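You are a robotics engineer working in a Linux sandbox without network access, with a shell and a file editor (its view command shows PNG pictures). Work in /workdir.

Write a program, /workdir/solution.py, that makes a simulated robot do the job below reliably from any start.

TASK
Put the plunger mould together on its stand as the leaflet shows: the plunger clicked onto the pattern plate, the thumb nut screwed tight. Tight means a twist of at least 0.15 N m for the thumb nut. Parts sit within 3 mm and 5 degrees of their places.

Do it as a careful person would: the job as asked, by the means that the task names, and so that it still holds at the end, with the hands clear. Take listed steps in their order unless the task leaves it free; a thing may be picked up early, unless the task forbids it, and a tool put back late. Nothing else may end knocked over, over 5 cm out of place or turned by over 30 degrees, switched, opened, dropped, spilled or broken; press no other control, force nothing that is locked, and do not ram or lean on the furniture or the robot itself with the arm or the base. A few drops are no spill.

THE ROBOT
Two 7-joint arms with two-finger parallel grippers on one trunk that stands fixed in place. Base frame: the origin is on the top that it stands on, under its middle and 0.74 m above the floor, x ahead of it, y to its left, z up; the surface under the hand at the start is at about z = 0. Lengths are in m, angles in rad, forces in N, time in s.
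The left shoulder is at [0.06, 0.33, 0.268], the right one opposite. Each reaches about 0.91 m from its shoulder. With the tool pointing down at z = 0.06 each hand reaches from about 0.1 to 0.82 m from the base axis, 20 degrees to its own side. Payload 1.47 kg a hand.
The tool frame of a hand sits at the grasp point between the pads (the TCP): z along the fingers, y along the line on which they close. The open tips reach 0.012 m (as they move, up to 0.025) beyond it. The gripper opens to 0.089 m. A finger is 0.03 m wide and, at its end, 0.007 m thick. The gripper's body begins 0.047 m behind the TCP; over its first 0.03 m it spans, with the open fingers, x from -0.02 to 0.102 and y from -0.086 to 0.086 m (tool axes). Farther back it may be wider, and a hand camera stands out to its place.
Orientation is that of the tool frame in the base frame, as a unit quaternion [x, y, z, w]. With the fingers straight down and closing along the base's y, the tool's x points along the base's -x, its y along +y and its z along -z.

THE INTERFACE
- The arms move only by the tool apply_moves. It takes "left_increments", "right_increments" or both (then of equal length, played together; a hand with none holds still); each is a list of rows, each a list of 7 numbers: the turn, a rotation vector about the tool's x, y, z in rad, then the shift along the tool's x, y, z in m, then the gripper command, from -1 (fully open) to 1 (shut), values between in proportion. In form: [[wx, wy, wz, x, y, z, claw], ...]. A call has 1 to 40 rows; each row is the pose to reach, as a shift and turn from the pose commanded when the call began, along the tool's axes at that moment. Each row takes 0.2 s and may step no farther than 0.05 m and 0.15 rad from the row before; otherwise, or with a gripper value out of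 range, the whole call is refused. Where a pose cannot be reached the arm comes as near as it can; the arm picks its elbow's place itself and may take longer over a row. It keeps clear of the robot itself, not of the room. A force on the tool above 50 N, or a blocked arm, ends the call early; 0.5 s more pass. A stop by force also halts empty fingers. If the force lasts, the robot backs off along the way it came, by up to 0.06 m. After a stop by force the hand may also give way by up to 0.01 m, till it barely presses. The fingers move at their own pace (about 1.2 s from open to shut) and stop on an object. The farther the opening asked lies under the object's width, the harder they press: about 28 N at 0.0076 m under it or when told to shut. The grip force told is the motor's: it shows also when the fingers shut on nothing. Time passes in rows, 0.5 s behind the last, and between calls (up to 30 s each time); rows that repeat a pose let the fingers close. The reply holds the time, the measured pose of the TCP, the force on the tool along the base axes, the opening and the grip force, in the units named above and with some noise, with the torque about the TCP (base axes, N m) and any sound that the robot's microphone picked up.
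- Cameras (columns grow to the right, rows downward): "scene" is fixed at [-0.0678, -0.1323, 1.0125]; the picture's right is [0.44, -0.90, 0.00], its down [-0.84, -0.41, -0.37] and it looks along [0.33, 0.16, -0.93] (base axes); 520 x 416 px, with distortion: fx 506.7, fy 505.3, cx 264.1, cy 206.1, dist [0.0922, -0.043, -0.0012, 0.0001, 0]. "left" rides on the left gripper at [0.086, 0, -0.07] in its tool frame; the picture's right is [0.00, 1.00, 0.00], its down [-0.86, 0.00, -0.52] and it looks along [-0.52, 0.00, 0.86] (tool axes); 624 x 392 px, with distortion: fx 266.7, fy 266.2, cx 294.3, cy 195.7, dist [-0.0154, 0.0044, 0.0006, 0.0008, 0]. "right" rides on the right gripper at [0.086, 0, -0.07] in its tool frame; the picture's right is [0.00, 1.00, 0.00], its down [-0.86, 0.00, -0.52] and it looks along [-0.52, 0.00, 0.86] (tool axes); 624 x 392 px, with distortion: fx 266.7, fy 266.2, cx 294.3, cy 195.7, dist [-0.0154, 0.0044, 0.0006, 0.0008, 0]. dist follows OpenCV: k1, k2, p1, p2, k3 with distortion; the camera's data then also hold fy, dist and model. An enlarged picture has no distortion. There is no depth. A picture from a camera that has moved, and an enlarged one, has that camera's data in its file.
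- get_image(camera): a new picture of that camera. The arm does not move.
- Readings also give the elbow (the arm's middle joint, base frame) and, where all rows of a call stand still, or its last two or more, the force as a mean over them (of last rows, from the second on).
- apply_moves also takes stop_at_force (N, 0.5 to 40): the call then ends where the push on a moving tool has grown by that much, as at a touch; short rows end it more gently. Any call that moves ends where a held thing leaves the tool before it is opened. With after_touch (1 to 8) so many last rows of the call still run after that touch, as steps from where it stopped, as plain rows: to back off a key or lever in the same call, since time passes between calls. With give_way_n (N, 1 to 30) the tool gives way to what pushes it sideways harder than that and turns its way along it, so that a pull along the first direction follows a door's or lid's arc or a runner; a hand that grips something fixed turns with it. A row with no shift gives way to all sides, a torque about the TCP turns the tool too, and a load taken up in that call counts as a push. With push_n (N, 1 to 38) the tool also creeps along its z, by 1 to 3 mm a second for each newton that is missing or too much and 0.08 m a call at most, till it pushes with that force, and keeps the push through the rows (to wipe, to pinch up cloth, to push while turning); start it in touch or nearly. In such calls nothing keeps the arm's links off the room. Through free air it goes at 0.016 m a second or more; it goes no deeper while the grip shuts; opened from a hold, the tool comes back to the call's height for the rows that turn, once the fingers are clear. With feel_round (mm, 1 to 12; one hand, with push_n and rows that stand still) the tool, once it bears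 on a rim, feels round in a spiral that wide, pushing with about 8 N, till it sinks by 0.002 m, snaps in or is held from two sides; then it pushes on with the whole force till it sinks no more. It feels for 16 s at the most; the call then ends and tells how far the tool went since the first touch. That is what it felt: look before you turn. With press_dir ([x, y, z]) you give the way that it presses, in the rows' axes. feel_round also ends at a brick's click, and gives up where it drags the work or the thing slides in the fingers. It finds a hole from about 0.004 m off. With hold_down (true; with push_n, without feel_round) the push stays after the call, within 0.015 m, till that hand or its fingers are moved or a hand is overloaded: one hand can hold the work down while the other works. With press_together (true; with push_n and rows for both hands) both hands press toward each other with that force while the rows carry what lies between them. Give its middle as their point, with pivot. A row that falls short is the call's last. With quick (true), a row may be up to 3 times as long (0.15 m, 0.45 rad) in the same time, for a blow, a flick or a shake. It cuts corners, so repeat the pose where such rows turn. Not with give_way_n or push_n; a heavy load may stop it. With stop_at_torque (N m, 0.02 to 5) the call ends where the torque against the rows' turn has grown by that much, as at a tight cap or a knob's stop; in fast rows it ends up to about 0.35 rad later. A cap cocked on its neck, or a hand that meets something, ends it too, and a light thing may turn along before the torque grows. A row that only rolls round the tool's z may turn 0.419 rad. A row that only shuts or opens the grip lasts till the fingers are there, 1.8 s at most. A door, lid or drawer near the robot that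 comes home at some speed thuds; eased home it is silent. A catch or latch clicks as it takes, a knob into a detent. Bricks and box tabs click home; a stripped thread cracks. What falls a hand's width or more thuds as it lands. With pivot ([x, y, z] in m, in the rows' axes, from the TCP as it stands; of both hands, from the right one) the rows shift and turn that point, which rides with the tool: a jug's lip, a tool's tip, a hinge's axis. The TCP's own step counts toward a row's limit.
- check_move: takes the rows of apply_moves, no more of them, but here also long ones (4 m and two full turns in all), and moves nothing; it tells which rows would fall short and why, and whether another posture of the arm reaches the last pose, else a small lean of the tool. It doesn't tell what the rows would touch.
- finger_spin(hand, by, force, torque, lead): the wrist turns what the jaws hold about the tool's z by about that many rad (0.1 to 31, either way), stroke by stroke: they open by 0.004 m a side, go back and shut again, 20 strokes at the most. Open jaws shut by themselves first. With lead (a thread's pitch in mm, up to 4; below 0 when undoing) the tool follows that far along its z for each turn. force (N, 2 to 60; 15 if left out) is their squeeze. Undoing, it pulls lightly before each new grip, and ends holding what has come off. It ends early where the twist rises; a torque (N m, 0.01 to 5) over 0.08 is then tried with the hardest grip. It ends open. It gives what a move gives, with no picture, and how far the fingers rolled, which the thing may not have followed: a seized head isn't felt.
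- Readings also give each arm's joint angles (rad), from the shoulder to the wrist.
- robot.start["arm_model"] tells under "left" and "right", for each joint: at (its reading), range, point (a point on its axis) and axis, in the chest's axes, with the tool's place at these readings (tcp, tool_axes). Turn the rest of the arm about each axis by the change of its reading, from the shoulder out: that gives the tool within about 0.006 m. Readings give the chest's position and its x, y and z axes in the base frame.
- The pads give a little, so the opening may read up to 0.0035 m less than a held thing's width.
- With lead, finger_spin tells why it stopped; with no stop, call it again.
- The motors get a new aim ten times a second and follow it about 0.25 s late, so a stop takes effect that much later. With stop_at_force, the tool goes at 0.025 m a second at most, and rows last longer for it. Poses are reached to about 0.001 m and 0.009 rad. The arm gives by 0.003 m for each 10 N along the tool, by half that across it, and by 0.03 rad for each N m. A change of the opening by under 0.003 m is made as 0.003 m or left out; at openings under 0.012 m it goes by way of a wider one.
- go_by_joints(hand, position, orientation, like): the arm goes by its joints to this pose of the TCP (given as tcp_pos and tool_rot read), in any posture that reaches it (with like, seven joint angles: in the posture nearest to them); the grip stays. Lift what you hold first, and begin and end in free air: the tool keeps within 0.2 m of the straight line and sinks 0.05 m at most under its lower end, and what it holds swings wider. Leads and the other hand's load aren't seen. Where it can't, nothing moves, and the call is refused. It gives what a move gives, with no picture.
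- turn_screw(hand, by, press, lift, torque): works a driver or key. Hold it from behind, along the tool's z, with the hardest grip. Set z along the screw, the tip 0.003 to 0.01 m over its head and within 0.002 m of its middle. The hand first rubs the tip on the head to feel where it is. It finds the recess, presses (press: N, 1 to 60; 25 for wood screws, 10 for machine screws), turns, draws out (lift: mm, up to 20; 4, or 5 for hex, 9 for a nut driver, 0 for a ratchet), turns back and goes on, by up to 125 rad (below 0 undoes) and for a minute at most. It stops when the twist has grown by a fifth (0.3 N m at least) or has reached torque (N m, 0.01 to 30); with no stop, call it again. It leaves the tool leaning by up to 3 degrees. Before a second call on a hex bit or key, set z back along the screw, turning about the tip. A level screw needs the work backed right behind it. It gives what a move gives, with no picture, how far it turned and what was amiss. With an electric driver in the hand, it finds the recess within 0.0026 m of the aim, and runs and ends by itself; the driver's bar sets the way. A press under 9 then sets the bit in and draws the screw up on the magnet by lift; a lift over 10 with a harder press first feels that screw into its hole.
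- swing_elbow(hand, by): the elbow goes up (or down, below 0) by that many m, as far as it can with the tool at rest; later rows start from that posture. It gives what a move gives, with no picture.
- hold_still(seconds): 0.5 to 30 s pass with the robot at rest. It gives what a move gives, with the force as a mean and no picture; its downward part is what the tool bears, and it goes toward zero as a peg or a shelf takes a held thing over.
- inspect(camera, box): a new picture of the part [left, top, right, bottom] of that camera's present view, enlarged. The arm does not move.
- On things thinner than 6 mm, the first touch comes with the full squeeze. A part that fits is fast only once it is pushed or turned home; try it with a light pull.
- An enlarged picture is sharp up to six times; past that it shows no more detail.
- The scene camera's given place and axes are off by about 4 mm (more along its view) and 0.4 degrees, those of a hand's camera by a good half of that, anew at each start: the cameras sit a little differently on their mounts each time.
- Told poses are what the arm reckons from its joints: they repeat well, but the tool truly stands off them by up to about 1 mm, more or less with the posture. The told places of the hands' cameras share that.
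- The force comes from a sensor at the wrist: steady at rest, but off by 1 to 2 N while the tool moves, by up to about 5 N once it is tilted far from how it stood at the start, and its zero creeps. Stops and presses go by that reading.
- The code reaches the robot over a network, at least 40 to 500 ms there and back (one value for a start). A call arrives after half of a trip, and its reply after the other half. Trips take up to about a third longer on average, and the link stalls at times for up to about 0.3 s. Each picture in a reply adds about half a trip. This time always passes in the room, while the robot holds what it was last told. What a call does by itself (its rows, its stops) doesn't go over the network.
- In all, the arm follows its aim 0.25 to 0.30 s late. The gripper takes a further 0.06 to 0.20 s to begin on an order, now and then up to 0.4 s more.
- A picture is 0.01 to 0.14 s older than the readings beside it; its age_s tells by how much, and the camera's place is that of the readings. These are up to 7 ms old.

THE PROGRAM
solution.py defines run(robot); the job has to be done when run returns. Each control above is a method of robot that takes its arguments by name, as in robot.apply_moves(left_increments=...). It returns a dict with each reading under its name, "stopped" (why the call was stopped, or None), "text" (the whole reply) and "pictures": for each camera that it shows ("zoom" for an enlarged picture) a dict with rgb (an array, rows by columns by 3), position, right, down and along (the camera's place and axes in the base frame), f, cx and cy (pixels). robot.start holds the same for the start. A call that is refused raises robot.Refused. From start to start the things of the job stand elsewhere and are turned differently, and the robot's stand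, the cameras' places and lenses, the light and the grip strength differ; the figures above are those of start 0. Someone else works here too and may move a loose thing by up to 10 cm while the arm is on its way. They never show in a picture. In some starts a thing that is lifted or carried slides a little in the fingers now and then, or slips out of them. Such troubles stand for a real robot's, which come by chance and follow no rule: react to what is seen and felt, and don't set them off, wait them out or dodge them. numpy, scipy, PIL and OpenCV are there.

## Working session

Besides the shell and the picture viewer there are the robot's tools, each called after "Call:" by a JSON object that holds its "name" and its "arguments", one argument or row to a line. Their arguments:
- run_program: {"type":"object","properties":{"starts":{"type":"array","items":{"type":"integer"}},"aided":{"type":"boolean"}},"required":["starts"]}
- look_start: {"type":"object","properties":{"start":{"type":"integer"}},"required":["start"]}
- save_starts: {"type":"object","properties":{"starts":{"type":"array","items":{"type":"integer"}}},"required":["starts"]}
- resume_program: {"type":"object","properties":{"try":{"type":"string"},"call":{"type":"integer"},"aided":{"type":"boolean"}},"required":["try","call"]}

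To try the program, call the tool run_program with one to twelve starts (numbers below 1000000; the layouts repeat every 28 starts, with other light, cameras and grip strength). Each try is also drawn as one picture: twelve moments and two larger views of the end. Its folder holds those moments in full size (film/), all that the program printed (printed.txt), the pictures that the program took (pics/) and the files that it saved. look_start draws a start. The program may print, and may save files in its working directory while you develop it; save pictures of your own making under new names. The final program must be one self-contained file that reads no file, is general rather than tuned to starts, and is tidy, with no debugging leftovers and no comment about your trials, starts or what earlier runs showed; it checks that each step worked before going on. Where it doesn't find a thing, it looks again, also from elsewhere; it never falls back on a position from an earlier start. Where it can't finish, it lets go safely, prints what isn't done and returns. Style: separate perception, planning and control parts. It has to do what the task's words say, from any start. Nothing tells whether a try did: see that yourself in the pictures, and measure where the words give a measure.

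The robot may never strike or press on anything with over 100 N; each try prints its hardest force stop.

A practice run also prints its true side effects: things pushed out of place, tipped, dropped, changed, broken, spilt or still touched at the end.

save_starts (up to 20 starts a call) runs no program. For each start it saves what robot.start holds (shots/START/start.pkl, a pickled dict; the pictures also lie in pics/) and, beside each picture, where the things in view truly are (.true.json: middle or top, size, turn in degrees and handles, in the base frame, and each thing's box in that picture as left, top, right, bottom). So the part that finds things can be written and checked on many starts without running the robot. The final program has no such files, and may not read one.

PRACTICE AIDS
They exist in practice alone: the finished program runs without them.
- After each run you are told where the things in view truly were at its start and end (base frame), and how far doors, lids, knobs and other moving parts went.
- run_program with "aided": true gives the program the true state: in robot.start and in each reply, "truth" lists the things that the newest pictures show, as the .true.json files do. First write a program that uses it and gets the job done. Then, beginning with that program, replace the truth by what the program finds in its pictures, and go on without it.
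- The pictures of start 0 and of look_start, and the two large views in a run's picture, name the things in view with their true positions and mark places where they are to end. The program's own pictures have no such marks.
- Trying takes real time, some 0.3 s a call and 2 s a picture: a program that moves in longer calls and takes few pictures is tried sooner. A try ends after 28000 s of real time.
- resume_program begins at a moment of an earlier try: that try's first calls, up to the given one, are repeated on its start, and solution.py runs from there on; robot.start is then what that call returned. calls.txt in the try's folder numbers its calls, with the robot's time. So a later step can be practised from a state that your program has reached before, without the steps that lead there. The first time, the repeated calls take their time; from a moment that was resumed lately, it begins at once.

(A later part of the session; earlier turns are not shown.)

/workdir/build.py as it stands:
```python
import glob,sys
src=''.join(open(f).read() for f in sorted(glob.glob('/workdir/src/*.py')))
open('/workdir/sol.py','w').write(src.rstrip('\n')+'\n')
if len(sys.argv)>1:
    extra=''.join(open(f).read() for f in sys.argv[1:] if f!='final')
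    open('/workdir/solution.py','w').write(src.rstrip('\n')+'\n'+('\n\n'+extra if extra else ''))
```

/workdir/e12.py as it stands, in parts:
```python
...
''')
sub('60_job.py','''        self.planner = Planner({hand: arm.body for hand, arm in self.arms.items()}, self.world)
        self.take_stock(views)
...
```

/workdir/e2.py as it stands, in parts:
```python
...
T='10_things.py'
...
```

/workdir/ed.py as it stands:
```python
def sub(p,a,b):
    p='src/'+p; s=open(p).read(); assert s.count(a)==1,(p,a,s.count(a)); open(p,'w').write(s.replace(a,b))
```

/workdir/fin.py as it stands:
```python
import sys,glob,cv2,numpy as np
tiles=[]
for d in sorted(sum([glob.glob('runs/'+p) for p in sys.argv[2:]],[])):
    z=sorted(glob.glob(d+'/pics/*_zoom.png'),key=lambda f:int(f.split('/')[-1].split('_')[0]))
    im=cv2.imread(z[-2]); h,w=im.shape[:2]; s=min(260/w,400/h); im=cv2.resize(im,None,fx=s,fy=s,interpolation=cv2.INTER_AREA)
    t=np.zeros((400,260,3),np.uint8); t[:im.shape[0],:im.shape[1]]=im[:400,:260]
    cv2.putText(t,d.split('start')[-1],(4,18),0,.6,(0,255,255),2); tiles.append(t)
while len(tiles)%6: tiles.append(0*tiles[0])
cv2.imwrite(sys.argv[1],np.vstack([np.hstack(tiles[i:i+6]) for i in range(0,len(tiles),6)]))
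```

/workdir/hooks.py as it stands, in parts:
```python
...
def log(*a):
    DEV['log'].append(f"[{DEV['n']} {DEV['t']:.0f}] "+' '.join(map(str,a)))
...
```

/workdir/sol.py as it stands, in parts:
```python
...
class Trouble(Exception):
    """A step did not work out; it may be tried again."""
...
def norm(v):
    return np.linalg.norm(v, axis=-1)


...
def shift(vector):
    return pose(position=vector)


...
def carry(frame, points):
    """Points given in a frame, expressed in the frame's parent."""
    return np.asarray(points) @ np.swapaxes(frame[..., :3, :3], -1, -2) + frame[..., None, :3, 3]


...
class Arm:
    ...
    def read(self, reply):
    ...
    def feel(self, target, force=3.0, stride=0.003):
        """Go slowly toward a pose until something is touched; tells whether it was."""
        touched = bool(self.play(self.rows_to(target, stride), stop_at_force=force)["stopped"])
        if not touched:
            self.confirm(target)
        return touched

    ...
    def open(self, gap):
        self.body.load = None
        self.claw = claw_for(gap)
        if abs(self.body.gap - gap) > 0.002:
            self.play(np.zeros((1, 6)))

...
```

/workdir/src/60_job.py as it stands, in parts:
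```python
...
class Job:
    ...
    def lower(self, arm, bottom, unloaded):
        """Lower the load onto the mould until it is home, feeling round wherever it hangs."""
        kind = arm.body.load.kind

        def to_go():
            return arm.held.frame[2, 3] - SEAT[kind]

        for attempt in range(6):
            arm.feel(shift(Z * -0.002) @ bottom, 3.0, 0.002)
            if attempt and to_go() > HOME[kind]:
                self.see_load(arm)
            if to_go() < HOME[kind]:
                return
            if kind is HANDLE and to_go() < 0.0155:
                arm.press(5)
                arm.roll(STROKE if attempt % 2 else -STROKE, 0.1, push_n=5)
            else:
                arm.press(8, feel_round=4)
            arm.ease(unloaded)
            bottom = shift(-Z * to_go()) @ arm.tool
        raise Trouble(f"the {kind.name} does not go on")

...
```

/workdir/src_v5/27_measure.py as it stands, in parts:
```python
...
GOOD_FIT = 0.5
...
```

```bash
cd /workdir && n=$(grep -n "TROUBLE" runs/054_start170/log.txt | head -1 | cut -d: -f1); sed -n "$((n-17)),$((n+1))p" runs/054_start170/log.txt | cut -c1-170; grep -n "TROUBLE\|PLAN\|workload\|STOCK" runs/054_start170/log.txt | cut -c1-150 | head -14; echo; n=$(grep -n "TROUBLE the barrel does" runs/054_start195/log.txt | head -1 | cut -d: -f1); sed -n "$((n-48)),$((n+8))p" runs/054_start195/log.txt | cut -c1-190
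```

```text
[75 174] resting pattern plate share 0.93 moved [ 0.3 -0.4  0.5] tilt 0.0 err [ 0.3 -0.4  0.2] truetilt 0
[75 174] colour pattern plate 0.99
[76 176] r apply 2  p [300.3  39.3  65. ] F [-0.5  0.4  0. ] T [-7. -5.  0.] g 62.6
[77 179] r apply 10 {'stop_at_force': 3.0} p [300.8  40.1  25.4] F [0.1 0.7 0.5] T [-10.   3.   0.] g 62.6
[78 181] r apply 1  p [300.8  40.1  25.7] F [0.1 0.1 0.1] T [-4.  3.  0.] g 46.8
[79 182] r apply 2  p [299.2  39.4  65.7] F [ 0.  -0.1  0.1] T [1. 1. 0.] g 46.8
[80 184] r apply 2  p [297.1  43.1  90. ] F [-0.2  0.1  0. ] T [-3. -3.  0.] g 46.8
[81 185] r go_by 0  p [183.6  85.6 117.3] F [-0.2 -0.1  0. ] T [ 2. -1.  2.] g 46.8 dq 0.22
[83 186] held pattern plate share 0.96 moved [-0.2 -0.1 -0.9] tilt 0.1 err [ 0.8 -0.4 -0.2] truetilt 0
[84 186] mould stand share 0.51 moved [11.6  6.1 -0. ] err [-11.3 -65.6   0. ]
[85 190] r apply 3  p [230.4  82.2 102.9] F [-0.2 -0.1 -0.2] T [ 0. -2.  0.] g 46.8
[86 192] r apply 5 {'stop_at_force': 3.0} p [231.4  82.   82.4] F [-0.1  0.4 -0.1] T [-7.  0.  0.] g 46.8
[87 194] r apply 6 {'stop_at_force': 3.0} p [230.6  83.   72.1] F [0.8 0.3 0.3] T [-4. 14.  0.] g 46.8
[88 195] r apply 1  p [230.6  83.   72.1] F [0.8 0.3 0.4] T [-4. 14.  0.] g 62.6
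[89 196] r apply 2  p [230.3  83.2 103.8] F [0.3 0.2 0.4] T [-5.  7. -1.] g 62.6
[91 198] height pattern plate share 0.61 moved [1.4 1.2 2. ] tilt 0.2 err [ 4.1 15.6 49.7] truetilt 0
[91 198] colour pattern plate 0.20
[91 198] TROUBLE the pattern plate is not in sight
[92 201] l go_by 0  p [358.4 395.7 360.8] F [ 0.  -0.1 -0.2] T [ 3.  0. -1.] g 62.3 dq 0.01
12:[18 26] STOCK
13:[18 26] workload [219.1  76.2  26. ] 3.0
14:[18 26] PLAN barrel 0 right 30 0.5 0.2 [180. -20.  37.]
36:[41 96] PLAN pattern plate 0 left 25 5.5 0.9 [300.   40.    9.7]
62:[67 154] PLAN pattern plate 0 right 0 0.2 0.2 final
86:[91 198] TROUBLE the pattern plate is not in sight
102:[113 234] STOCK
103:[113 234] workload [241.6 148.5  26. ] 2.9
108:[117 258] PLAN pattern plate 0 right 0 0.2 0.1 final
134:[143 306] PLAN plunger 102 right 80 0.2 0.5 [ 360.  -360.    13.9]
150:[159 337] TROUBLE the robot refused a call: it found no way there; nothing moved
162:[170 358] PLAN plunger 102 right 58 0.3 2.5 [ 400. -380.   55.]
181:[189 397] PLAN plunger 0 right 0 0.5 0.2 final
197:[205 423] TROUBLE the plunger has slid in the fingers

[126 240] l apply 1  p [456.  274.5 153.6] F [-0.6  0.2  0.2] T [-4. -8.  0.] g 70.4
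[127 243] l go_by 0  p [486.6 269.1 163.2] F [-0.2  0.1 -0.3] T [-2. -1.  1.] g 70.4 dq 0.01
[128 246] l go_by 0  p [506.1 309.1 132.2] F [ 0.   0.  -0.1] T [0. 0. 0.] g 70.4 dq 0.01
[130 247] resting barrel share 0.95 moved [-0.7 -0.3  0. ] tilt 0.1 err [-0.4 -0.2 -0.5] truetilt 0
[131 249] l apply 3  p [473.9 290.4 102.6] F [ 0.6 -0.1 -0.2] T [-1.  8. -2.] g 70.4
[132 253] l apply 11 {'stop_at_force': 3.0} p [466.9 285.9  61.4] F [ 0.   0.1 -0.2] T [-2.  1.  1.] g 70.4
[133 256] l apply 1  p [466.8 285.9  61.8] F [ 0.1 -0.1 -0.7] T [-2.  6. -1.] g 54.5
[134 257] l apply 3  p [473.4 289.9 102.1] F [-0.1  0.  -1.3] T [-4.  4.  0.] g 54.5
[135 259] l apply 3  p [505.4 307.9 132.4] F [ 0.2  0.2 -0.8] T [-5.  3.  1.] g 54.5
[136 260] l go_by 0  p [430.  355.3 208.9] F [-0.6 -0.3 -0.8] T [ 2. -5. -1.] g 54.5 dq 0.01
[137 262] l go_by 0  p [340.2 371.1 296.5] F [ 0.  0. -1.] T [-2.  2.  0.] g 54.5 dq 0.00
[139 263] held barrel share 0.72 moved [-1.6 -0.4 -2.4] tilt 1.0 err [-2.7 -0.6 -2.4] truetilt 3
[140 263] mould plunger share 0.91 moved [ 0.  -1.1  0. ] err [ 0.2 -0.1 -0. ]
[140 263] mould stand share 1.00 moved [-0.1  1.6 -0. ] err [0.1 0.5 0. ]
[140 263] mould plunger share 0.93 moved [-0. -0.  0.] err [ 0.2 -0.1 -0. ]
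[141 263] mould plunger share 0.82 moved [-0.1 -0.   0. ] err [ 0.1 -0.1 -0. ]
[142 269] l apply 3  p [345.6 371.2 246.3] F [-0.4 -0.4 -1.1] T [ 3. -2. -1.] g 54.5
[143 270] l apply 2 {'stop_at_force': 3.0} p [344.2 372.1 239.2] F [ 0.1 -0.2 -0.8] T [1. 3. 0.] g 54.5
[144 274] l apply 40 {'stop_at_force': 3.0} p [344.4 371.7 174.9] F [-0.6 -0.4  0.9] T [ 1. -3.  1.] g 54.5 stopped in row 18 (left hand): the force on the tool changed by as much as was ask
[145 292] l apply 5 {'push_n': 8, 'feel_round': 4} p [345.7 370.4 175. ] F [-0.8  0.9  7.1] T [0. 5. 0.] g 54.5 the left tool went since the first touch: [0.0007, -0.0011, 0.0]
[146 293] l apply 1  p [344.9 370.4 175.1] F [0.1 0.3 2.3] T [ 2.  4. -1.] g 54.5
[147 294] l apply 1  p [343.8 370.  175.3] F [ 0.2 -0.1  0.5] T [ 4.  4. -2.] g 54.5
[148 296] l apply 40 {'stop_at_force': 3.0} p [344.2 370.1 175.1] F [-0.1  0.4  0. ] T [-3.  2.  2.] g 54.5 stopped in row 2 (left hand): the force on the tool changed by as much as was aske
[149 296] held barrel share 0.73 moved [ 1.7  0.3 -4.8] tilt 3.2 err [-3.7 -1.2 -3.5] truetilt 6
[150 314] l apply 5 {'push_n': 8, 'feel_round': 4} p [345.6 371.4 175. ] F [-0.1  0.1  6.7] T [-2.  7.  0.] g 54.5 the left tool went since the first touch: [0.0002, 0.0004, -0.0001]
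[151 315] l apply 1  p [345.2 370.7 175. ] F [0.5 0.  2.1] T [ 3.  6. -1.] g 54.5
[152 316] l apply 1  p [344.2 370.7 175.2] F [ 0.3 -0.5  0.3] T [ 6.  3. -3.] g 54.5
[153 318] l apply 40 {'stop_at_force': 3.0} p [345.  371.1 175. ] F [ 0.1 -0.4 -0.2] T [ 5.  5. -3.] g 54.5 stopped in row 2 (left hand): the force on the tool changed by as much as was aske
[154 318] held barrel share 0.72 moved [0.2 0.3 0.1] tilt 3.7 err [-3.9 -0.9 -3.4] truetilt 6
[155 336] l apply 5 {'push_n': 8, 'feel_round': 4} p [345.3 369.8 175.1] F [0.5 0.3 6.2] T [ 5.  7. -6.] g 54.5 the left tool went since the first touch: [-0.0006, -0.0014, 0.0002]
[156 337] l apply 1  p [344.7 370.5 175.1] F [ 0.9 -0.1  4.2] T [ 4.  7. -3.] g 54.5
[157 338] l apply 1  p [343.3 369.6 175.3] F [ 0.3 -0.2  0.6] T [ 3.  4. -1.] g 54.5
[158 340] l apply 40 {'stop_at_force': 3.0} p [343.4 370.  175.2] F [ 0.4 -0.4  0.7] T [ 5.  4. -3.] g 54.5 stopped in row 2 (left hand): the force on the tool changed by as much as was aske
[159 340] held barrel share 0.67 moved [ 0.1 -0.1  0.1] tilt 3.7 err [-3.3 -1.2 -4.1] truetilt 6
[160 358] l apply 5 {'push_n': 8, 'feel_round': 4} p [344.9 369.6 175.1] F [0.4 0.8 8.4] T [ 3.  6. -4.] g 54.5 the left tool went since the first touch: [0.0003, -0.0007, -0.0001]
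[161 360] l apply 1  p [343.5 369.4 175.3] F [ 0.8 -0.2  2.4] T [ 5.  9. -4.] g 54.5
[162 361] l apply 1  p [342.4 368.4 175.3] F [ 0.3 -0.4  0.2] T [ 5.  6. -3.] g 54.5
[163 362] l apply 40 {'stop_at_force': 3.0} p [342.8 368.6 175.3] F [ 0.6 -0.3  0.2] T [ 4.  9. -3.] g 54.5 stopped in row 2 (left hand): the force on the tool changed by as much as was aske
[164 362] held barrel share 0.65 moved [0.4 0.2 0.4] tilt 3.9 err [-3.3 -0.3 -3.6] truetilt 6
[165 380] l apply 5 {'push_n': 8, 'feel_round': 4} p [343.3 370.2 175.1] F [0.8 0.1 6.4] T [ 3.  5. -1.] g 54.5 the left tool went since the first touch: [0.0001, 0.0011, -0.0001]
[166 382] l apply 1  p [342.8 370.5 175.2] F [ 0.9 -0.4  4.2] T [ 5.  7. -3.] g 54.5
[167 383] l apply 1  p [341.9 370.4 175.2] F [ 0.2 -0.2  0.4] T [ 2.  2. -1.] g 54.5
[168 384] l apply 40 {'stop_at_force': 3.0} p [342.3 370.5 175.2] F [ 0.4 -0.6  0.2] T [ 7.  5. -4.] g 54.5 stopped in row 2 (left hand): the force on the tool changed by as much as was aske
[169 384] held barrel share 0.68 moved [0.5 0.1 0.4] tilt 4.3 err [-2.4 -0.2 -3.3] truetilt 6
[170 402] l apply 5 {'push_n': 8, 'feel_round': 4} p [343.3 371.5 175.1] F [ 1.2 -0.4  6.7] T [ 5.  7. -2.] g 54.5 the left tool went since the first touch: [0.0004, 0.0012, -0.0001]
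[171 404] l apply 1  p [342.  371.1 175. ] F [ 0.7 -0.1  2.4] T [ 2.  7. -1.] g 54.5
[172 405] l apply 1  p [342.4 371.1 175. ] F [0.5 0.  1.9] T [0. 7. 0.] g 54.5
[173 406] l apply 1  p [341.5 371.3 175.1] F [ 0.1 -0.4  0. ] T [ 3.  4. -2.] g 54.5
[173 406] TROUBLE the barrel does not go on
[174 407] l apply 2  p [341.3 371.1 204.9] F [-0.2 -0.7 -0.8] T [ 8.  0. -3.] g 54.5
[175 408] l apply 2  p [341.  370.9 235.2] F [-0.1 -0.4 -1.2] T [ 3.  3. -2.] g 54.5
[176 410] l apply 2  p [341.6 370.8 265.6] F [ 0.  -0.3 -0.9] T [ 2.  3. -1.] g 54.5
[177 413] l go_by 0  p [459.7 230.8 217.7] F [-0.4 -0.7 -1.2] T [11. -2. -4.] g 54.5 dq 0.02
[178 415] l go_by 0  p [459.6 229.5 137.9] F [-0.5 -0.9 -0.6] T [11. -6. -4.] g 54.5 dq 0.02
[180 416] held barrel share 0.68 moved [ 0.4 -0.   0.6] tilt 0.5 err [-2.3  0.8 -2.2] truetilt 2
[181 420] l apply 10 {'stop_at_force': 6.0} p [427.  238.8 107.8] F [-0.1 -0.8 -1. ] T [11.  2. -4.] g 54.5
[182 424] l apply 12 {'stop_at_force': 3.0} p [419.1 240.   72.7] F [-0.5 -0.9 -1. ] T [13. -3. -5.] g 54.5
```

```bash
cd /workdir && python - <<'E'
import glob,re
import numpy as np
S=[];T=[]
for f in sorted(glob.glob('runs/04[0-8]*/log.txt')+glob.glob('runs/054*/log.txt')):
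    L=open(f).read().split('\n')
    for i,l in enumerate(L):
        if 'held pattern plate' in l and i+5<len(L) and 'mould stand share' in L[i+1]:
            m=re.search(r'share (\S+) (.*)',L[i+1]); S.append((float(m[1]),f[5:18],m[2][:60]))
            if 'NONE' not in L[i+1]:
                k=[x for x in L[i+2:i+8] if 'stop_at_force' in x]
                if len(k)>1: T.append(('stopped' in k[1],float(re.search(r'F \[(.*?)\]',k[1])[1].split()[2])))
S.sort(); print(len(S)); [print(s) for s in S[:9]]
print(sum(t[0] for t in T),len(T),sorted(t[1] for t in T if not t[0]))
E
grep -n "def measure_mould" -A16 src/27_measure.py; grep -n "def measure(" -A22 src/2*.py; grep -n "def has_colour" -B16 -A6 src/2*.py
```

```text
62
(0.17, '044_start119/', 'NONE')
(0.41, '048_start157/', 'NONE')
(0.51, '054_start170/', 'moved [11.6  6.1 -0. ] err [-11.3 -65.6   0. ]')
(0.81, '054_start177/', 'moved [-0.4  0.3 -0. ] err [-0.7  0.   0. ]')
(0.82, '048_start187/', 'moved [-0.4 -0.2 -0. ] err [-1.   0.6  0. ]')
(0.83, '048_start157/', 'moved [-0.7 -0.5 -0. ] err [-0.3 -0.4  0. ]')
(0.83, '048_start172/', 'moved [-0.2 -1.4 -0. ] err [-0.4 -0.2  0. ]')
(0.88, '042_start139/', 'moved [-0.3 -0.9 -0. ] err [-0.3 -0.   0. ]')
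(0.88, '044_start114/', 'moved [-1.1 -1.8 -0. ] err [-1.  -0.3  0. ]')
49 60 [0.3, 0.4, 0.7, 1.6, 1.8, 1.8, 1.9, 2.1, 2.6, 2.6, 2.8]
70:def measure_mould(picture, parts, blockers, reach):
71-    """How far parts of the mould stand aside of where they were thought to be, or None."""
72-    top = max((part.top for part in parts), key=lambda point: point[2])
73-    motion, share = measure(picture, parts, blockers, shift(top), (0.01, 0.01, 0.0005, 0.003, 0.003, 0), reach)
74-    return (carry(motion, [top])[0] - top) * (1, 1, 0) if share > GOOD_FIT else None
75-
76-
77-def measure_height(picture, part, blockers, rise, any_yaw=False):
78-    """A part on the mould's axis at the height at which it sits, up to rise over the given one; or None."""
79-    doubts = (0.0007, 0.0007, 0.01, 0.01, 0.01, 0.1 if part.kind.sides or part.kind.lobes else 0)
80-    yaws = np.arange(0, np.pi, 0.09) if any_yaw and part.kind.sides else (0,)
81-    starts = np.reshape(steps(2, np.arange(0, rise + 0.001, 0.003))[:, None] + steps(5, yaws), (-1, 6))
82-    motion, share = measure(picture, [part], blockers, shift(part.middle), doubts, 0.002, starts)
83-    return part.moved(motion) if share > GOOD_FIT else None
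84-
85-
86-def measure_hanging(picture, part, blockers):
src/25_fit.py:145:def measure(picture, things, blockers, pivot, doubts, reach, starts=np.zeros((1, 6))):
src/25_fit.py-146-    """The motion that brings things, as one body, to where a close picture shows them; and how well they fit."""
src/25_fit.py-147-    def model(motion):
src/25_fit.py-148-        moved = [thing.moved(motion) for thing in things]
src/25_fit.py-149-        points, ways = map(np.concatenate, zip(*(edges_of(thing, picture.position) for thing in moved)))
src/25_fit.py-150-        keep = unobstructed(points, picture.position, moved + blockers)
src/25_fit.py-151-        return points[keep], ways[keep]
src/25_fit.py-152-
src/25_fit.py-153-    return fit_edges(Slopes(picture, spring_gaps(picture, things[0])), model, pivot, np.asarray(doubts), reach, starts)
src/20_see.py-112-    return masks
src/20_see.py-113-
src/20_see.py-114-
src/20_see.py-115-def colour_patch(things, eye, shape, project):
src/20_see.py-116-    """Where things show their colours to an eye, in a picture of a shape."""
src/20_see.py-117-    patch = paint(np.zeros(shape, np.uint8),
src/20_see.py-118-                  [project(piece) for thing in things for piece in thing.pieces(thing.kind.coloured)])
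src/20_see.py-119-    return paint(patch, [project(piece) for thing in things for piece in thing.bare_pieces(eye)], 0)
src/20_see.py-120-
src/20_see.py-121-
src/20_see.py-122-def colour_share(picture, balance, part):
src/20_see.py-123-    """How much of what should have a part's colour in a picture has it."""
src/20_see.py-124-    patch = colour_patch([part], picture.position, picture.rgb.shape[:2], picture.project) > 0
src/20_see.py-125-    return np.sum(colour_masks(picture, balance)[part.kind.colour] & patch) / max(patch.sum(), 1)
src/20_see.py-126-
src/20_see.py-127-
src/20_see.py:128:def has_colour(picture, balance, part):
src/20_see.py-129-    """Whether a picture has a part's colour where that would be. Grey tells nothing."""
src/20_see.py-130-    return part.kind.colour == "grey" or colour_share(picture, balance, part) > 0.25
src/20_see.py-131-
src/20_see.py-132-
src/20_see.py-133-class View:
src/20_see.py-134-    """A hand camera's whole picture, sorted into colours, with the robot left out."""
```

```bash
cd /workdir && grep -n "^GOOD_FIT" src/*.py; python - <<'E'
import glob,re,collections
import numpy as np
T=collections.defaultdict(list); W=collections.defaultdict(list)
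for f in sorted(glob.glob('runs/04[2-8]*/log.txt')+glob.glob('runs/054*/log.txt')):
    L=open(f).read().split('\n'); kind=None
    for i,l in enumerate(L):
        m=re.search(r'PLAN (.*?) \d+ \w+ .* final',l)
        if m: kind=m[1]; seen=False; n=0
        elif 'PLAN' in l or 'TROUBLE' in l: kind=None
        if kind and '] mould ' in l and not seen:
            seen=True; W[kind].append(float(re.search(r'share (\S+)',l)[1]))
        if kind and seen and 'stop_at_force' in l:
            n+=1
            if n==2: T[kind].append(('stopped' in l,float(re.search(r'F \[(.*?)\]',l)[1].split()[2]))); kind=None
for k,v in T.items(): print(k,sum(t[0] for t in v),len(v),sorted(t[1] for t in v if not t[0])[::max(1,len([t for t in v if not t[0]])//10)],'shares',sorted(W[k])[:6])
E
```

```text
src/27_measure.py:6:GOOD_FIT = 0.5
pattern plate 39 48 [0.3, 0.4, 0.7, 1.6, 1.9, 2.1, 2.6, 2.6, 2.8] shares [0.17, 0.41, 0.51, 0.81, 0.82, 0.83]
plunger 43 44 [1.6] shares [0.64, 0.65, 0.72, 0.73, 0.73, 0.73]
barrel 42 47 [1.4, 1.5, 1.6, 1.8, 1.9] shares [0.81, 0.83, 0.85, 0.86, 0.86, 0.86]
spring 35 46 [-0.2, 0.3, 1.3, 1.6, 1.9, 2.0, 2.3, 2.3, 2.5, 2.5, 2.6] shares [0.71, 0.79, 0.8, 0.8, 0.8, 0.82]
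collar 34 45 [0.8, 1.4, 1.4, 1.5, 1.9, 1.9, 2.2, 2.3, 2.3, 2.8, 3.4] shares [0.75, 0.82, 0.83, 0.83, 0.83, 0.84]
handle 34 45 [-0.2, 0.2, 0.4, 1.0, 1.3, 1.6, 1.6, 1.9, 2.1, 2.6, 2.6] shares [0.72, 0.74, 0.74, 0.76, 0.76, 0.78]
thumb nut 45 45 [] shares [0.83, 0.86, 0.86, 0.86, 0.87, 0.87]
```

```bash
cd /workdir && python - <<'E'
from ed import sub
sub('27_measure.py', '''    """How far parts of the mould stand aside of where they were thought to be, or None."""
''', '''    """How far parts of the mould stand aside of where they were thought to be, or None. Far off they must fit well."""
''')
sub('27_measure.py', '''    return (carry(motion, [top])[0] - top) * (1, 1, 0) if share > GOOD_FIT else None
''', '''    aside = (carry(motion, [top])[0] - top) * (1, 1, 0)
    return aside if share > GOOD_FIT + 20 * norm(aside) else None
''')
sub('60_job.py', '''            arm.feel(shift(Z * -0.002) @ bottom, 3.0, 0.002)
''', '''            if not arm.feel(shift(Z * -0.006) @ bottom, 3.0, 0.002):
                raise Trouble(f"the {kind.name} finds nothing to rest on")
''')
E
python - <<'E'
import glob,re
import numpy as np
bad=0;n=0
for f in sorted(glob.glob('/workdir/runs/04[0-8]*/log.txt')+glob.glob('/workdir/runs/054*/log.txt')):
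    for l in open(f):
        m=re.search(r'\] mould (.*?) share (\S+) moved \[(.*?)\]',l)
        if m:
            n+=1; d=np.linalg.norm([float(x) for x in m[3].split()])
            if float(m[2])<=.5+.02*d: print(f[14:27],l.strip()[:110])
print(n)
E
awk 'length>120' src/*.py
```

```text
040_start101/ [546 853] mould thumb nut share 0.50 moved [0.7 0.5 0. ] err [-0.7  0.5  0. ]
042_start126/ [574 918] mould stand share 0.51 moved [ 2.8  1.5 -0. ] err [4.5 0.7 0. ]
047_start143/ [356 631] mould thumb nut share 0.51 moved [ 1.2 -0.3  0. ] err [0.1 0.3 0. ]
047_start157/ [488 833] mould thumb nut share 0.52 moved [-1.1 -0.3 -0. ] err [-0.4 -0.4  0. ]
048_start194/ [265 521] mould thumb nut share 0.52 moved [ 1.2  0.8 -0. ] err [-0.4  0.6  0. ]
054_start170/ [84 186] mould stand share 0.51 moved [11.6  6.1 -0. ] err [-11.3 -65.6   0. ]
1952
```

```bash
cd /workdir && python build.py final && cp solution.py final_v7.py && rm -rf src_v7 && cp -r src src_v7 && python -m pyflakes solution.py 2>&1 | head; tail -5 solution.py
```

```text
python3.13: No module named pyflakes
            print(f"While leaving: {trouble}.")
    if job.undone():
        print("Not done: " + "; ".join(job.undone()) + ".")
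    else:
        print("The mould is put together and the thumb nut is tight.")
```

Call:
{"name": "run_program", "arguments": {
  "starts": [212,213,214,215,216,217,218,219,220,221,222,223]
}}

```text
start 212: the program ran to its end; ended at 702 s after 471 calls; force stops 0; side effects: none; picture: runs/055_start212/film.png
truly, at the start (base frame, m): mould stand middle [0.45, 0.263, 0.026], turned 103.0 degrees; pattern plate middle [0.329, 0.462, 0.01], turned 103.0 degrees; mould barrel middle [0.366, 0.346, 0.037], turned 35.0 degrees; coil spring middle [0.045, 0.154, 0.023], turned 117.0 degrees; spring collar middle [0.316, 0.3, 0.005], turned -155.0 degrees; cross handle middle [-0.025, 0.128, 0.007], turned -13.0 degrees; plunger middle [0.498, 0.418, 0.014], turned 3.0 degrees; thumb nut middle [0.118, 0.053, 0.01], turned 47.0 degrees; leaflet middle [0.556, 0.061, 0.133], turned -142.0 degrees; peg block middle [0.226, 0.113, 0.014], turned -135.0 degrees
truly, at the end (base frame, m): mould stand middle [0.451, 0.263, 0.026], turned 103.0 degrees; pattern plate middle [0.45, 0.265, 0.058], turned 56.0 degrees; mould barrel middle [0.451, 0.265, 0.051], turned 20.0 degrees; coil spring middle [0.451, 0.264, 0.111], turned 24.0 degrees; spring collar middle [0.451, 0.264, 0.138], turned -174.0 degrees; cross handle middle [0.45, 0.265, 0.151], turned 28.0 degrees; plunger middle [0.45, 0.265, 0.115], turned -153.0 degrees; thumb nut middle [0.45, 0.265, 0.167], turned 176.0 degrees; leaflet middle [0.556, 0.061, 0.133], turned -142.0 degrees; peg block middle [0.226, 0.113, 0.014], turned -135.0 degrees
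The mould is put together and the thumb nut is tight.

start 213: the program ran to its end; ended at 745 s after 496 calls; force stops 0; side effects: none; picture: runs/055_start213/film.png
truly, at the start (base frame, m): mould stand middle [0.148, 0.102, 0.026], turned 108.0 degrees; pattern plate middle [0.336, 0.153, 0.01], turned -119.0 degrees; mould barrel middle [0.329, -0.13, 0.037], turned -133.0 degrees; coil spring middle [0.331, -0.233, 0.023], turned 116.0 degrees; spring collar middle [0.176, -0.184, 0.005], turned -103.0 degrees; cross handle middle [0.377, -0.439, 0.007], turned 159.0 degrees; plunger middle [0.094, -0.103, 0.014], turned 36.0 degrees; thumb nut middle [0.224, -0.151, 0.01], turned -168.0 degrees; peg block middle [0.33, -0.31, 0.014], turned -90.0 degrees; leaflet middle [0.612, -0.227, 0.133], turned -105.0 degrees
truly, at the end (base frame, m): mould stand middle [0.148, 0.102, 0.026], turned 108.0 degrees; pattern plate middle [0.149, 0.102, 0.058], turned -46.0 degrees; mould barrel middle [0.148, 0.103, 0.051], turned -134.0 degrees; coil spring middle [0.148, 0.103, 0.111], turned 164.0 degrees; spring collar middle [0.148, 0.103, 0.138], turned -163.0 degrees; cross handle middle [0.148, 0.102, 0.151], turned 3.0 degrees; plunger middle [0.149, 0.102, 0.115], turned 2.0 degrees; thumb nut middle [0.149, 0.102, 0.167], turned 29.0 degrees; peg block middle [0.33, -0.31, 0.014], turned -90.0 degrees; leaflet middle [0.612, -0.227, 0.133], turned -105.0 degrees
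A step went wrong: the fingers missed the plunger.
The mould is put together and the thumb nut is tight.

start 214: the program ran to its end; ended at 831 s after 539 calls; force stops 0; side effects: none; picture: runs/055_start214/film.png
truly, at the start (base frame, m): mould stand middle [0.215, 0.056, 0.026], turned -174.0 degrees; pattern plate middle [0.042, 0.184, 0.01], turned -75.0 degrees; mould barrel middle [0.096, -0.068, 0.037], turned 60.0 degrees; coil spring middle [0.227, -0.091, 0.023], turned 58.0 degrees; spring collar middle [0.115, -0.172, 0.005], turned -25.0 degrees; cross handle middle [0.331, -0.327, 0.007], turned -114.0 degrees; plunger middle [0.321, -0.061, 0.014], turned -66.0 degrees; thumb nut middle [0.165, -0.329, 0.01], turned 53.0 degrees; leaflet middle [0.526, -0.155, 0.133], turned -80.0 degrees; peg block middle [0.23, -0.21, 0.014], turned -90.0 degrees; sealed corn starch tub middle [0.55, -0.55, 0.064], turned -90.0 degrees
truly, at the end (base frame, m): mould stand middle [0.215, 0.056, 0.026], turned -174.0 degrees; pattern plate middle [0.215, 0.055, 0.058], turned 54.0 degrees; mould barrel middle [0.215, 0.055, 0.051], turned 58.0 degrees; coil spring middle [0.215, 0.055, 0.111], turned -18.0 degrees; spring collar middle [0.215, 0.055, 0.138], turned -134.0 degrees; cross handle middle [0.215, 0.054, 0.151], turned -147.0 degrees; plunger middle [0.215, 0.055, 0.115], turned 121.0 degrees; thumb nut middle [0.215, 0.055, 0.167], turned -12.0 degrees; leaflet middle [0.526, -0.155, 0.133], turned -80.0 degrees; peg block middle [0.23, -0.21, 0.014], turned -90.0 degrees; sealed corn starch tub middle [0.55, -0.55, 0.064], turned -90.0 degrees
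A step went wrong: the plunger is not where it was.
The mould is put together and the thumb nut is tight.

start 215: the program ran to its end; ended at 1186 s after 609 calls; force stops 0; side effects: none; picture: runs/055_start215/film.png
truly, at the start (base frame, m): mould stand middle [0.221, 0.26, 0.026], turned 14.0 degrees; pattern plate middle [0.282, 0.388, 0.01], turned -143.0 degrees; mould barrel middle [0.43, 0.2, 0.037], turned -6.0 degrees; spring collar middle [0.333, 0.221, 0.005], turned 80.0 degrees; cross handle middle [0.353, 0.287, 0.007], turned -26.0 degrees; plunger middle [0.433, 0.448, 0.014], turned 24.0 degrees; thumb nut middle [0.183, 0.022, 0.01], turned -5.0 degrees; leaflet middle [0.545, 0.013, 0.133], turned -130.0 degrees; peg block middle [0.226, 0.113, 0.014], turned -135.0 degrees
truly, at the end (base frame, m): mould stand middle [0.221, 0.261, 0.026], turned 14.0 degrees; mould barrel middle [0.22, 0.262, 0.051], turned 175.0 degrees; coil spring middle [0.22, 0.261, 0.111], turned -131.0 degrees; spring collar middle [0.22, 0.262, 0.138], turned -131.0 degrees; cross handle middle [0.22, 0.261, 0.151], turned -65.0 degrees; plunger middle [0.22, 0.261, 0.115], turned 113.0 degrees; thumb nut middle [0.22, 0.261, 0.167], turned 15.0 degrees; leaflet middle [0.545, 0.013, 0.133], turned -130.0 degrees; peg block middle [0.226, 0.113, 0.014], turned -135.0 degrees
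A step went wrong: the plunger slipped out of the fingers.
A step went wrong: the plunger is not where it seemed to be.
A step went wrong: the handle slipped out of the fingers.
The mould is put together and the thumb nut is tight.

start 216: the program ran to its end; ended at 822 s after 506 calls; force stops 0; side effects: none; picture: runs/055_start216/film.png
truly, at the start (base frame, m): mould stand middle [0.126, -0.013, 0.026], turned 90.0 degrees; pattern plate middle [0.379, -0.149, 0.01], turned -52.0 degrees; mould barrel middle [0.212, 0.299, 0.037], turned 111.0 degrees; coil spring middle [0.124, 0.081, 0.023], turned 132.0 degrees; spring collar middle [0.082, -0.113, 0.005], turned -172.0 degrees; cross handle middle [0.308, -0.005, 0.007], turned 30.0 degrees; plunger middle [0.322, 0.232, 0.014], turned -46.0 degrees; thumb nut middle [0.22, -0.024, 0.01], turned -96.0 degrees; leaflet middle [0.542, -0.145, 0.133], turned -91.0 degrees; peg block middle [0.28, -0.16, 0.014], turned -90.0 degrees
truly, at the end (base frame, m): mould stand middle [0.126, -0.014, 0.026], turned 90.0 degrees; mould barrel middle [0.125, -0.014, 0.051], turned 111.0 degrees; spring collar middle [0.126, -0.014, 0.138], turned -74.0 degrees; cross handle middle [0.126, -0.014, 0.151], turned 156.0 degrees; thumb nut middle [0.126, -0.014, 0.167], turned -23.0 degrees; leaflet middle [0.542, -0.145, 0.133], turned -91.0 degrees; peg block middle [0.28, -0.16, 0.014], turned -90.0 degrees
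A step went wrong: the collar slipped out of the fingers.
The mould is put together and the thumb nut is tight.

start 217: the program ran to its end; ended at 824 s after 512 calls; force stops 0; side effects: none; picture: runs/055_start217/film.png
truly, at the start (base frame, m): mould stand middle [0.216, 0.36, 0.026], turned 90.0 degrees; pattern plate middle [0.228, 0.456, 0.01], turned 173.0 degrees; mould barrel middle [0.04, 0.227, 0.037], turned 175.0 degrees; coil spring middle [0.315, 0.351, 0.023], turned 157.0 degrees; spring collar middle [0.058, -0.082, 0.005], turned 16.0 degrees; cross handle middle [0.256, -0.052, 0.007], turned 20.0 degrees; plunger middle [0.068, 0.549, 0.014], turned 147.0 degrees; thumb nut middle [0.257, 0.259, 0.01], turned 45.0 degrees; leaflet middle [0.511, 0.235, 0.133], turned -89.0 degrees; peg block middle [0.23, 0.09, 0.014], turned -90.0 degrees
truly, at the end (base frame, m): mould stand middle [0.251, 0.361, 0.026], turned 90.0 degrees; mould barrel middle [0.25, 0.362, 0.051], turned -76.0 degrees; coil spring middle [0.25, 0.362, 0.111], turned 131.0 degrees; spring collar middle [0.25, 0.362, 0.138], turned 97.0 degrees; cross handle middle [0.249, 0.362, 0.151], turned -67.0 degrees; thumb nut middle [0.249, 0.362, 0.167], turned -84.0 degrees; leaflet middle [0.511, 0.235, 0.133], turned -89.0 degrees; peg block middle [0.23, 0.09, 0.014], turned -90.0 degrees
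The mould is put together and the thumb nut is tight.

start 218: the program ran to its end; ended at 900 s after 581 calls; force stops 0; side effects: none; picture: runs/055_start218/film.png
truly, at the start (base frame, m): mould stand middle [0.138, -0.182, 0.026], turned 150.0 degrees; pattern plate middle [0.377, -0.023, 0.01], turned -56.0 degrees; mould barrel middle [0.27, 0.113, 0.037], turned -4.0 degrees; coil spring middle [0.328, -0.509, 0.023], turned 18.0 degrees; spring collar middle [0.377, -0.23, 0.005], turned -116.0 degrees; cross handle middle [0.17, -0.353, 0.007], turned 103.0 degrees; plunger middle [0.254, -0.168, 0.014], turned 68.0 degrees; thumb nut middle [0.31, -0.076, 0.01], turned -64.0 degrees; leaflet middle [0.615, -0.268, 0.133], turned -101.0 degrees; peg block middle [0.33, -0.31, 0.014], turned -90.0 degrees; sealed corn starch tub middle [0.65, -0.65, 0.064], turned -90.0 degrees
truly, at the end (base frame, m): mould stand middle [0.137, -0.182, 0.026], turned 150.0 degrees; mould barrel middle [0.136, -0.182, 0.051], turned 55.0 degrees; spring collar middle [0.136, -0.182, 0.138], turned -155.0 degrees; cross handle middle [0.136, -0.183, 0.151], turned -171.0 degrees; thumb nut middle [0.136, -0.183, 0.167], turned -73.0 degrees; leaflet middle [0.615, -0.268, 0.133], turned -101.0 degrees; sealed corn starch tub middle [0.65, -0.65, 0.064], turned -90.0 degrees; peg block middle [0.33, -0.31, 0.014], turned -90.0 degrees
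A step went wrong: the plunger slipped out of the fingers.
A step went wrong: the fingers met something at the barrel.
The mould is put together and the thumb nut is tight.

start 219: the program ran to its end; ended at 787 s after 486 calls; force stops 0; side effects: none; picture: runs/055_start219/film.png
truly, at the start (base frame, m): mould stand middle [0.246, 0.165, 0.026], turned 95.0 degrees; pattern plate middle [0.396, 0.145, 0.01], turned -51.0 degrees; mould barrel middle [0.134, 0.039, 0.037], turned 9.0 degrees; coil spring middle [0.153, -0.158, 0.023], turned -170.0 degrees; spring collar middle [0.208, -0.124, 0.005], turned -98.0 degrees; cross handle middle [0.405, -0.164, 0.007], turned 174.0 degrees; plunger middle [0.082, 0.195, 0.014], turned 67.0 degrees; thumb nut middle [0.269, 0.038, 0.01], turned -60.0 degrees; leaflet middle [0.584, 0.105, 0.133], turned -97.0 degrees; peg block middle [0.28, -0.06, 0.014], turned -90.0 degrees
truly, at the end (base frame, m): mould stand middle [0.247, 0.159, 0.026], turned 97.0 degrees; mould barrel middle [0.246, 0.159, 0.051], turned -37.0 degrees; spring collar middle [0.246, 0.159, 0.138], turned -128.0 degrees; cross handle middle [0.245, 0.16, 0.151], turned 115.0 degrees; thumb nut middle [0.246, 0.159, 0.167], turned 84.0 degrees; leaflet middle [0.584, 0.105, 0.133], turned -97.0 degrees; peg block middle [0.28, -0.06, 0.014], turned -90.0 degrees
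The mould is put together and the thumb nut is tight.

start 220: the program ran to its end; ended at 889 s after 542 calls; force stops 0; side effects: none; picture: runs/055_start220/film.png
truly, at the start (base frame, m): mould stand middle [0.387, 0.167, 0.026], turned 171.0 degrees; pattern plate middle [0.095, -0.098, 0.01], turned -109.0 degrees; mould barrel middle [0.319, 0.317, 0.037], turned 62.0 degrees; coil spring middle [0.415, -0.035, 0.023], turned -109.0 degrees; spring collar middle [0.447, -0.09, 0.005], turned -168.0 degrees; cross handle middle [0.336, -0.265, 0.007], turned 79.0 degrees; plunger middle [0.157, 0.245, 0.014], turned 105.0 degrees; thumb nut middle [0.273, -0.027, 0.01], turned -180.0 degrees; leaflet middle [0.598, 0.009, 0.133], turned -85.0 degrees; peg block middle [0.33, -0.11, 0.014], turned -90.0 degrees
truly, at the end (base frame, m): mould stand middle [0.388, 0.167, 0.026], turned 171.0 degrees; pattern plate middle [0.387, 0.167, 0.058], turned -77.0 degrees; mould barrel middle [0.386, 0.167, 0.051], turned -103.0 degrees; coil spring middle [0.387, 0.167, 0.111], turned -110.0 degrees; spring collar middle [0.387, 0.167, 0.138], turned 177.0 degrees; cross handle middle [0.386, 0.167, 0.151], turned 97.0 degrees; thumb nut middle [0.387, 0.167, 0.167], turned 11.0 degrees; leaflet middle [0.598, 0.009, 0.133], turned -85.0 degrees; peg block middle [0.33, -0.11, 0.014], turned -90.0 degrees
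A step went wrong: the pattern plate slipped out of the fingers.
A step went wrong: the plunger slipped out of the fingers.
The mould is put together and the thumb nut is tight.

start 221: the program ran to its end; ended at 738 s after 486 calls; force stops 0; side effects: none; picture: runs/055_start221/film.png
truly, at the start (base frame, m): mould stand middle [0.137, 0.152, 0.026], turned 101.0 degrees; pattern plate middle [0.058, 0.067, 0.01], turned 30.0 degrees; mould barrel middle [0.109, -0.058, 0.037], turned 46.0 degrees; coil spring middle [0.301, -0.091, 0.023], turned 28.0 degrees; spring collar middle [0.401, -0.272, 0.005], turned -83.0 degrees; cross handle middle [0.23, -0.261, 0.007], turned -10.0 degrees; plunger middle [0.281, -0.188, 0.014], turned -77.0 degrees; thumb nut middle [0.194, -0.038, 0.01], turned -131.0 degrees; leaflet middle [0.453, 0.046, 0.133], turned -44.0 degrees; peg block middle [0.344, -0.069, 0.014], turned -30.0 degrees; sealed corn starch tub middle [0.778, -0.142, 0.064], turned -45.0 degrees
truly, at the end (base frame, m): mould stand middle [0.155, 0.122, 0.026], turned 101.0 degrees; pattern plate middle [0.156, 0.123, 0.058], turned -96.0 degrees; mould barrel middle [0.156, 0.123, 0.051], turned 62.0 degrees; coil spring middle [0.156, 0.123, 0.111], turned -30.0 degrees; spring collar middle [0.156, 0.123, 0.138], turned -36.0 degrees; cross handle middle [0.156, 0.123, 0.151], turned -57.0 degrees; plunger middle [0.156, 0.123, 0.115], turned 31.0 degrees; thumb nut middle [0.156, 0.123, 0.167], turned -78.0 degrees; leaflet middle [0.453, 0.046, 0.133], turned -44.0 degrees; peg block middle [0.344, -0.069, 0.014], turned -30.0 degrees
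The mould is put together and the thumb nut is tight.

start 222: the program ran to its end; ended at 841 s after 471 calls; force stops 0; side effects: none; picture: runs/055_start222/film.png
truly, at the start (base frame, m): mould stand middle [0.192, -0.12, 0.026], turned 149.0 degrees; pattern plate middle [0.327, -0.055, 0.01], turned 172.0 degrees; mould barrel middle [0.312, -0.166, 0.037], turned -10.0 degrees; coil spring middle [0.103, -0.105, 0.023], turned 120.0 degrees; spring collar middle [0.209, -0.346, 0.005], turned 65.0 degrees; cross handle middle [0.341, -0.348, 0.007], turned 136.0 degrees; plunger middle [0.23, 0.095, 0.014], turned -51.0 degrees; thumb nut middle [0.378, -0.248, 0.01], turned -142.0 degrees; leaflet middle [0.568, -0.145, 0.133], turned -106.0 degrees; sealed corn starch tub middle [0.6, -0.6, 0.064], turned -90.0 degrees; peg block middle [0.28, -0.26, 0.014], turned -90.0 degrees
truly, at the end (base frame, m): mould stand middle [0.192, -0.12, 0.026], turned 149.0 degrees; pattern plate middle [0.191, -0.121, 0.058], turned 77.0 degrees; mould barrel middle [0.192, -0.12, 0.051], turned 20.0 degrees; coil spring middle [0.191, -0.12, 0.111], turned -89.0 degrees; spring collar middle [0.191, -0.12, 0.138], turned -54.0 degrees; cross handle middle [0.191, -0.121, 0.151], turned 23.0 degrees; plunger middle [0.191, -0.121, 0.115], turned 111.0 degrees; thumb nut middle [0.191, -0.121, 0.167], turned 32.0 degrees; leaflet middle [0.568, -0.145, 0.133], turned -106.0 degrees; sealed corn starch tub middle [0.6, -0.6, 0.064], turned -90.0 degrees; peg block middle [0.28, -0.26, 0.014], turned -90.0 degrees
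The mould is put together and the thumb nut is tight.

start 223: the program ran to its end; ended at 1082 s after 572 calls; force stops 0; side effects: none; picture: runs/055_start223/film.png
truly, at the start (base frame, m): mould stand middle [0.339, 0.371, 0.026], turned -163.0 degrees; pattern plate middle [0.513, 0.369, 0.01], turned -46.0 degrees; mould barrel middle [0.393, 0.243, 0.037], turned 60.0 degrees; coil spring middle [0.271, -0.035, 0.023], turned -157.0 degrees; spring collar middle [0.074, 0.063, 0.005], turned 90.0 degrees; cross handle middle [0.21, 0.246, 0.007], turned 41.0 degrees; plunger middle [0.453, 0.168, 0.014], turned 134.0 degrees; thumb nut middle [0.221, 0.181, 0.01], turned -65.0 degrees; leaflet middle [0.568, 0.006, 0.133], turned -140.0 degrees; peg block middle [0.226, 0.043, 0.014], turned -135.0 degrees
truly, at the end (base frame, m): mould stand middle [0.339, 0.372, 0.026], turned -163.0 degrees; mould barrel middle [0.338, 0.372, 0.051], turned 26.0 degrees; coil spring middle [0.339, 0.373, 0.111], turned -180.0 degrees; spring collar middle [0.338, 0.373, 0.138], turned -72.0 degrees; cross handle middle [0.338, 0.372, 0.151], turned -72.0 degrees; plunger middle [0.338, 0.372, 0.115], turned 16.0 degrees; thumb nut middle [0.338, 0.372, 0.167], turned 132.0 degrees; leaflet middle [0.568, 0.006, 0.133], turned -140.0 degrees; peg block middle [0.226, 0.043, 0.014], turned -135.0 degrees
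A step went wrong: the fingers missed the barrel.
A step went wrong: the spring slipped out of the fingers.
The mould is put together and the thumb nut is tight.
```

```bash
cd /workdir && python fin.py v/f55.png "055_*" && grep -il "blocked" runs/055_*/printed.txt; grep -h -i "hardest\|force" runs/055_*/printed.txt | head -3
```

```text
(no output)
```

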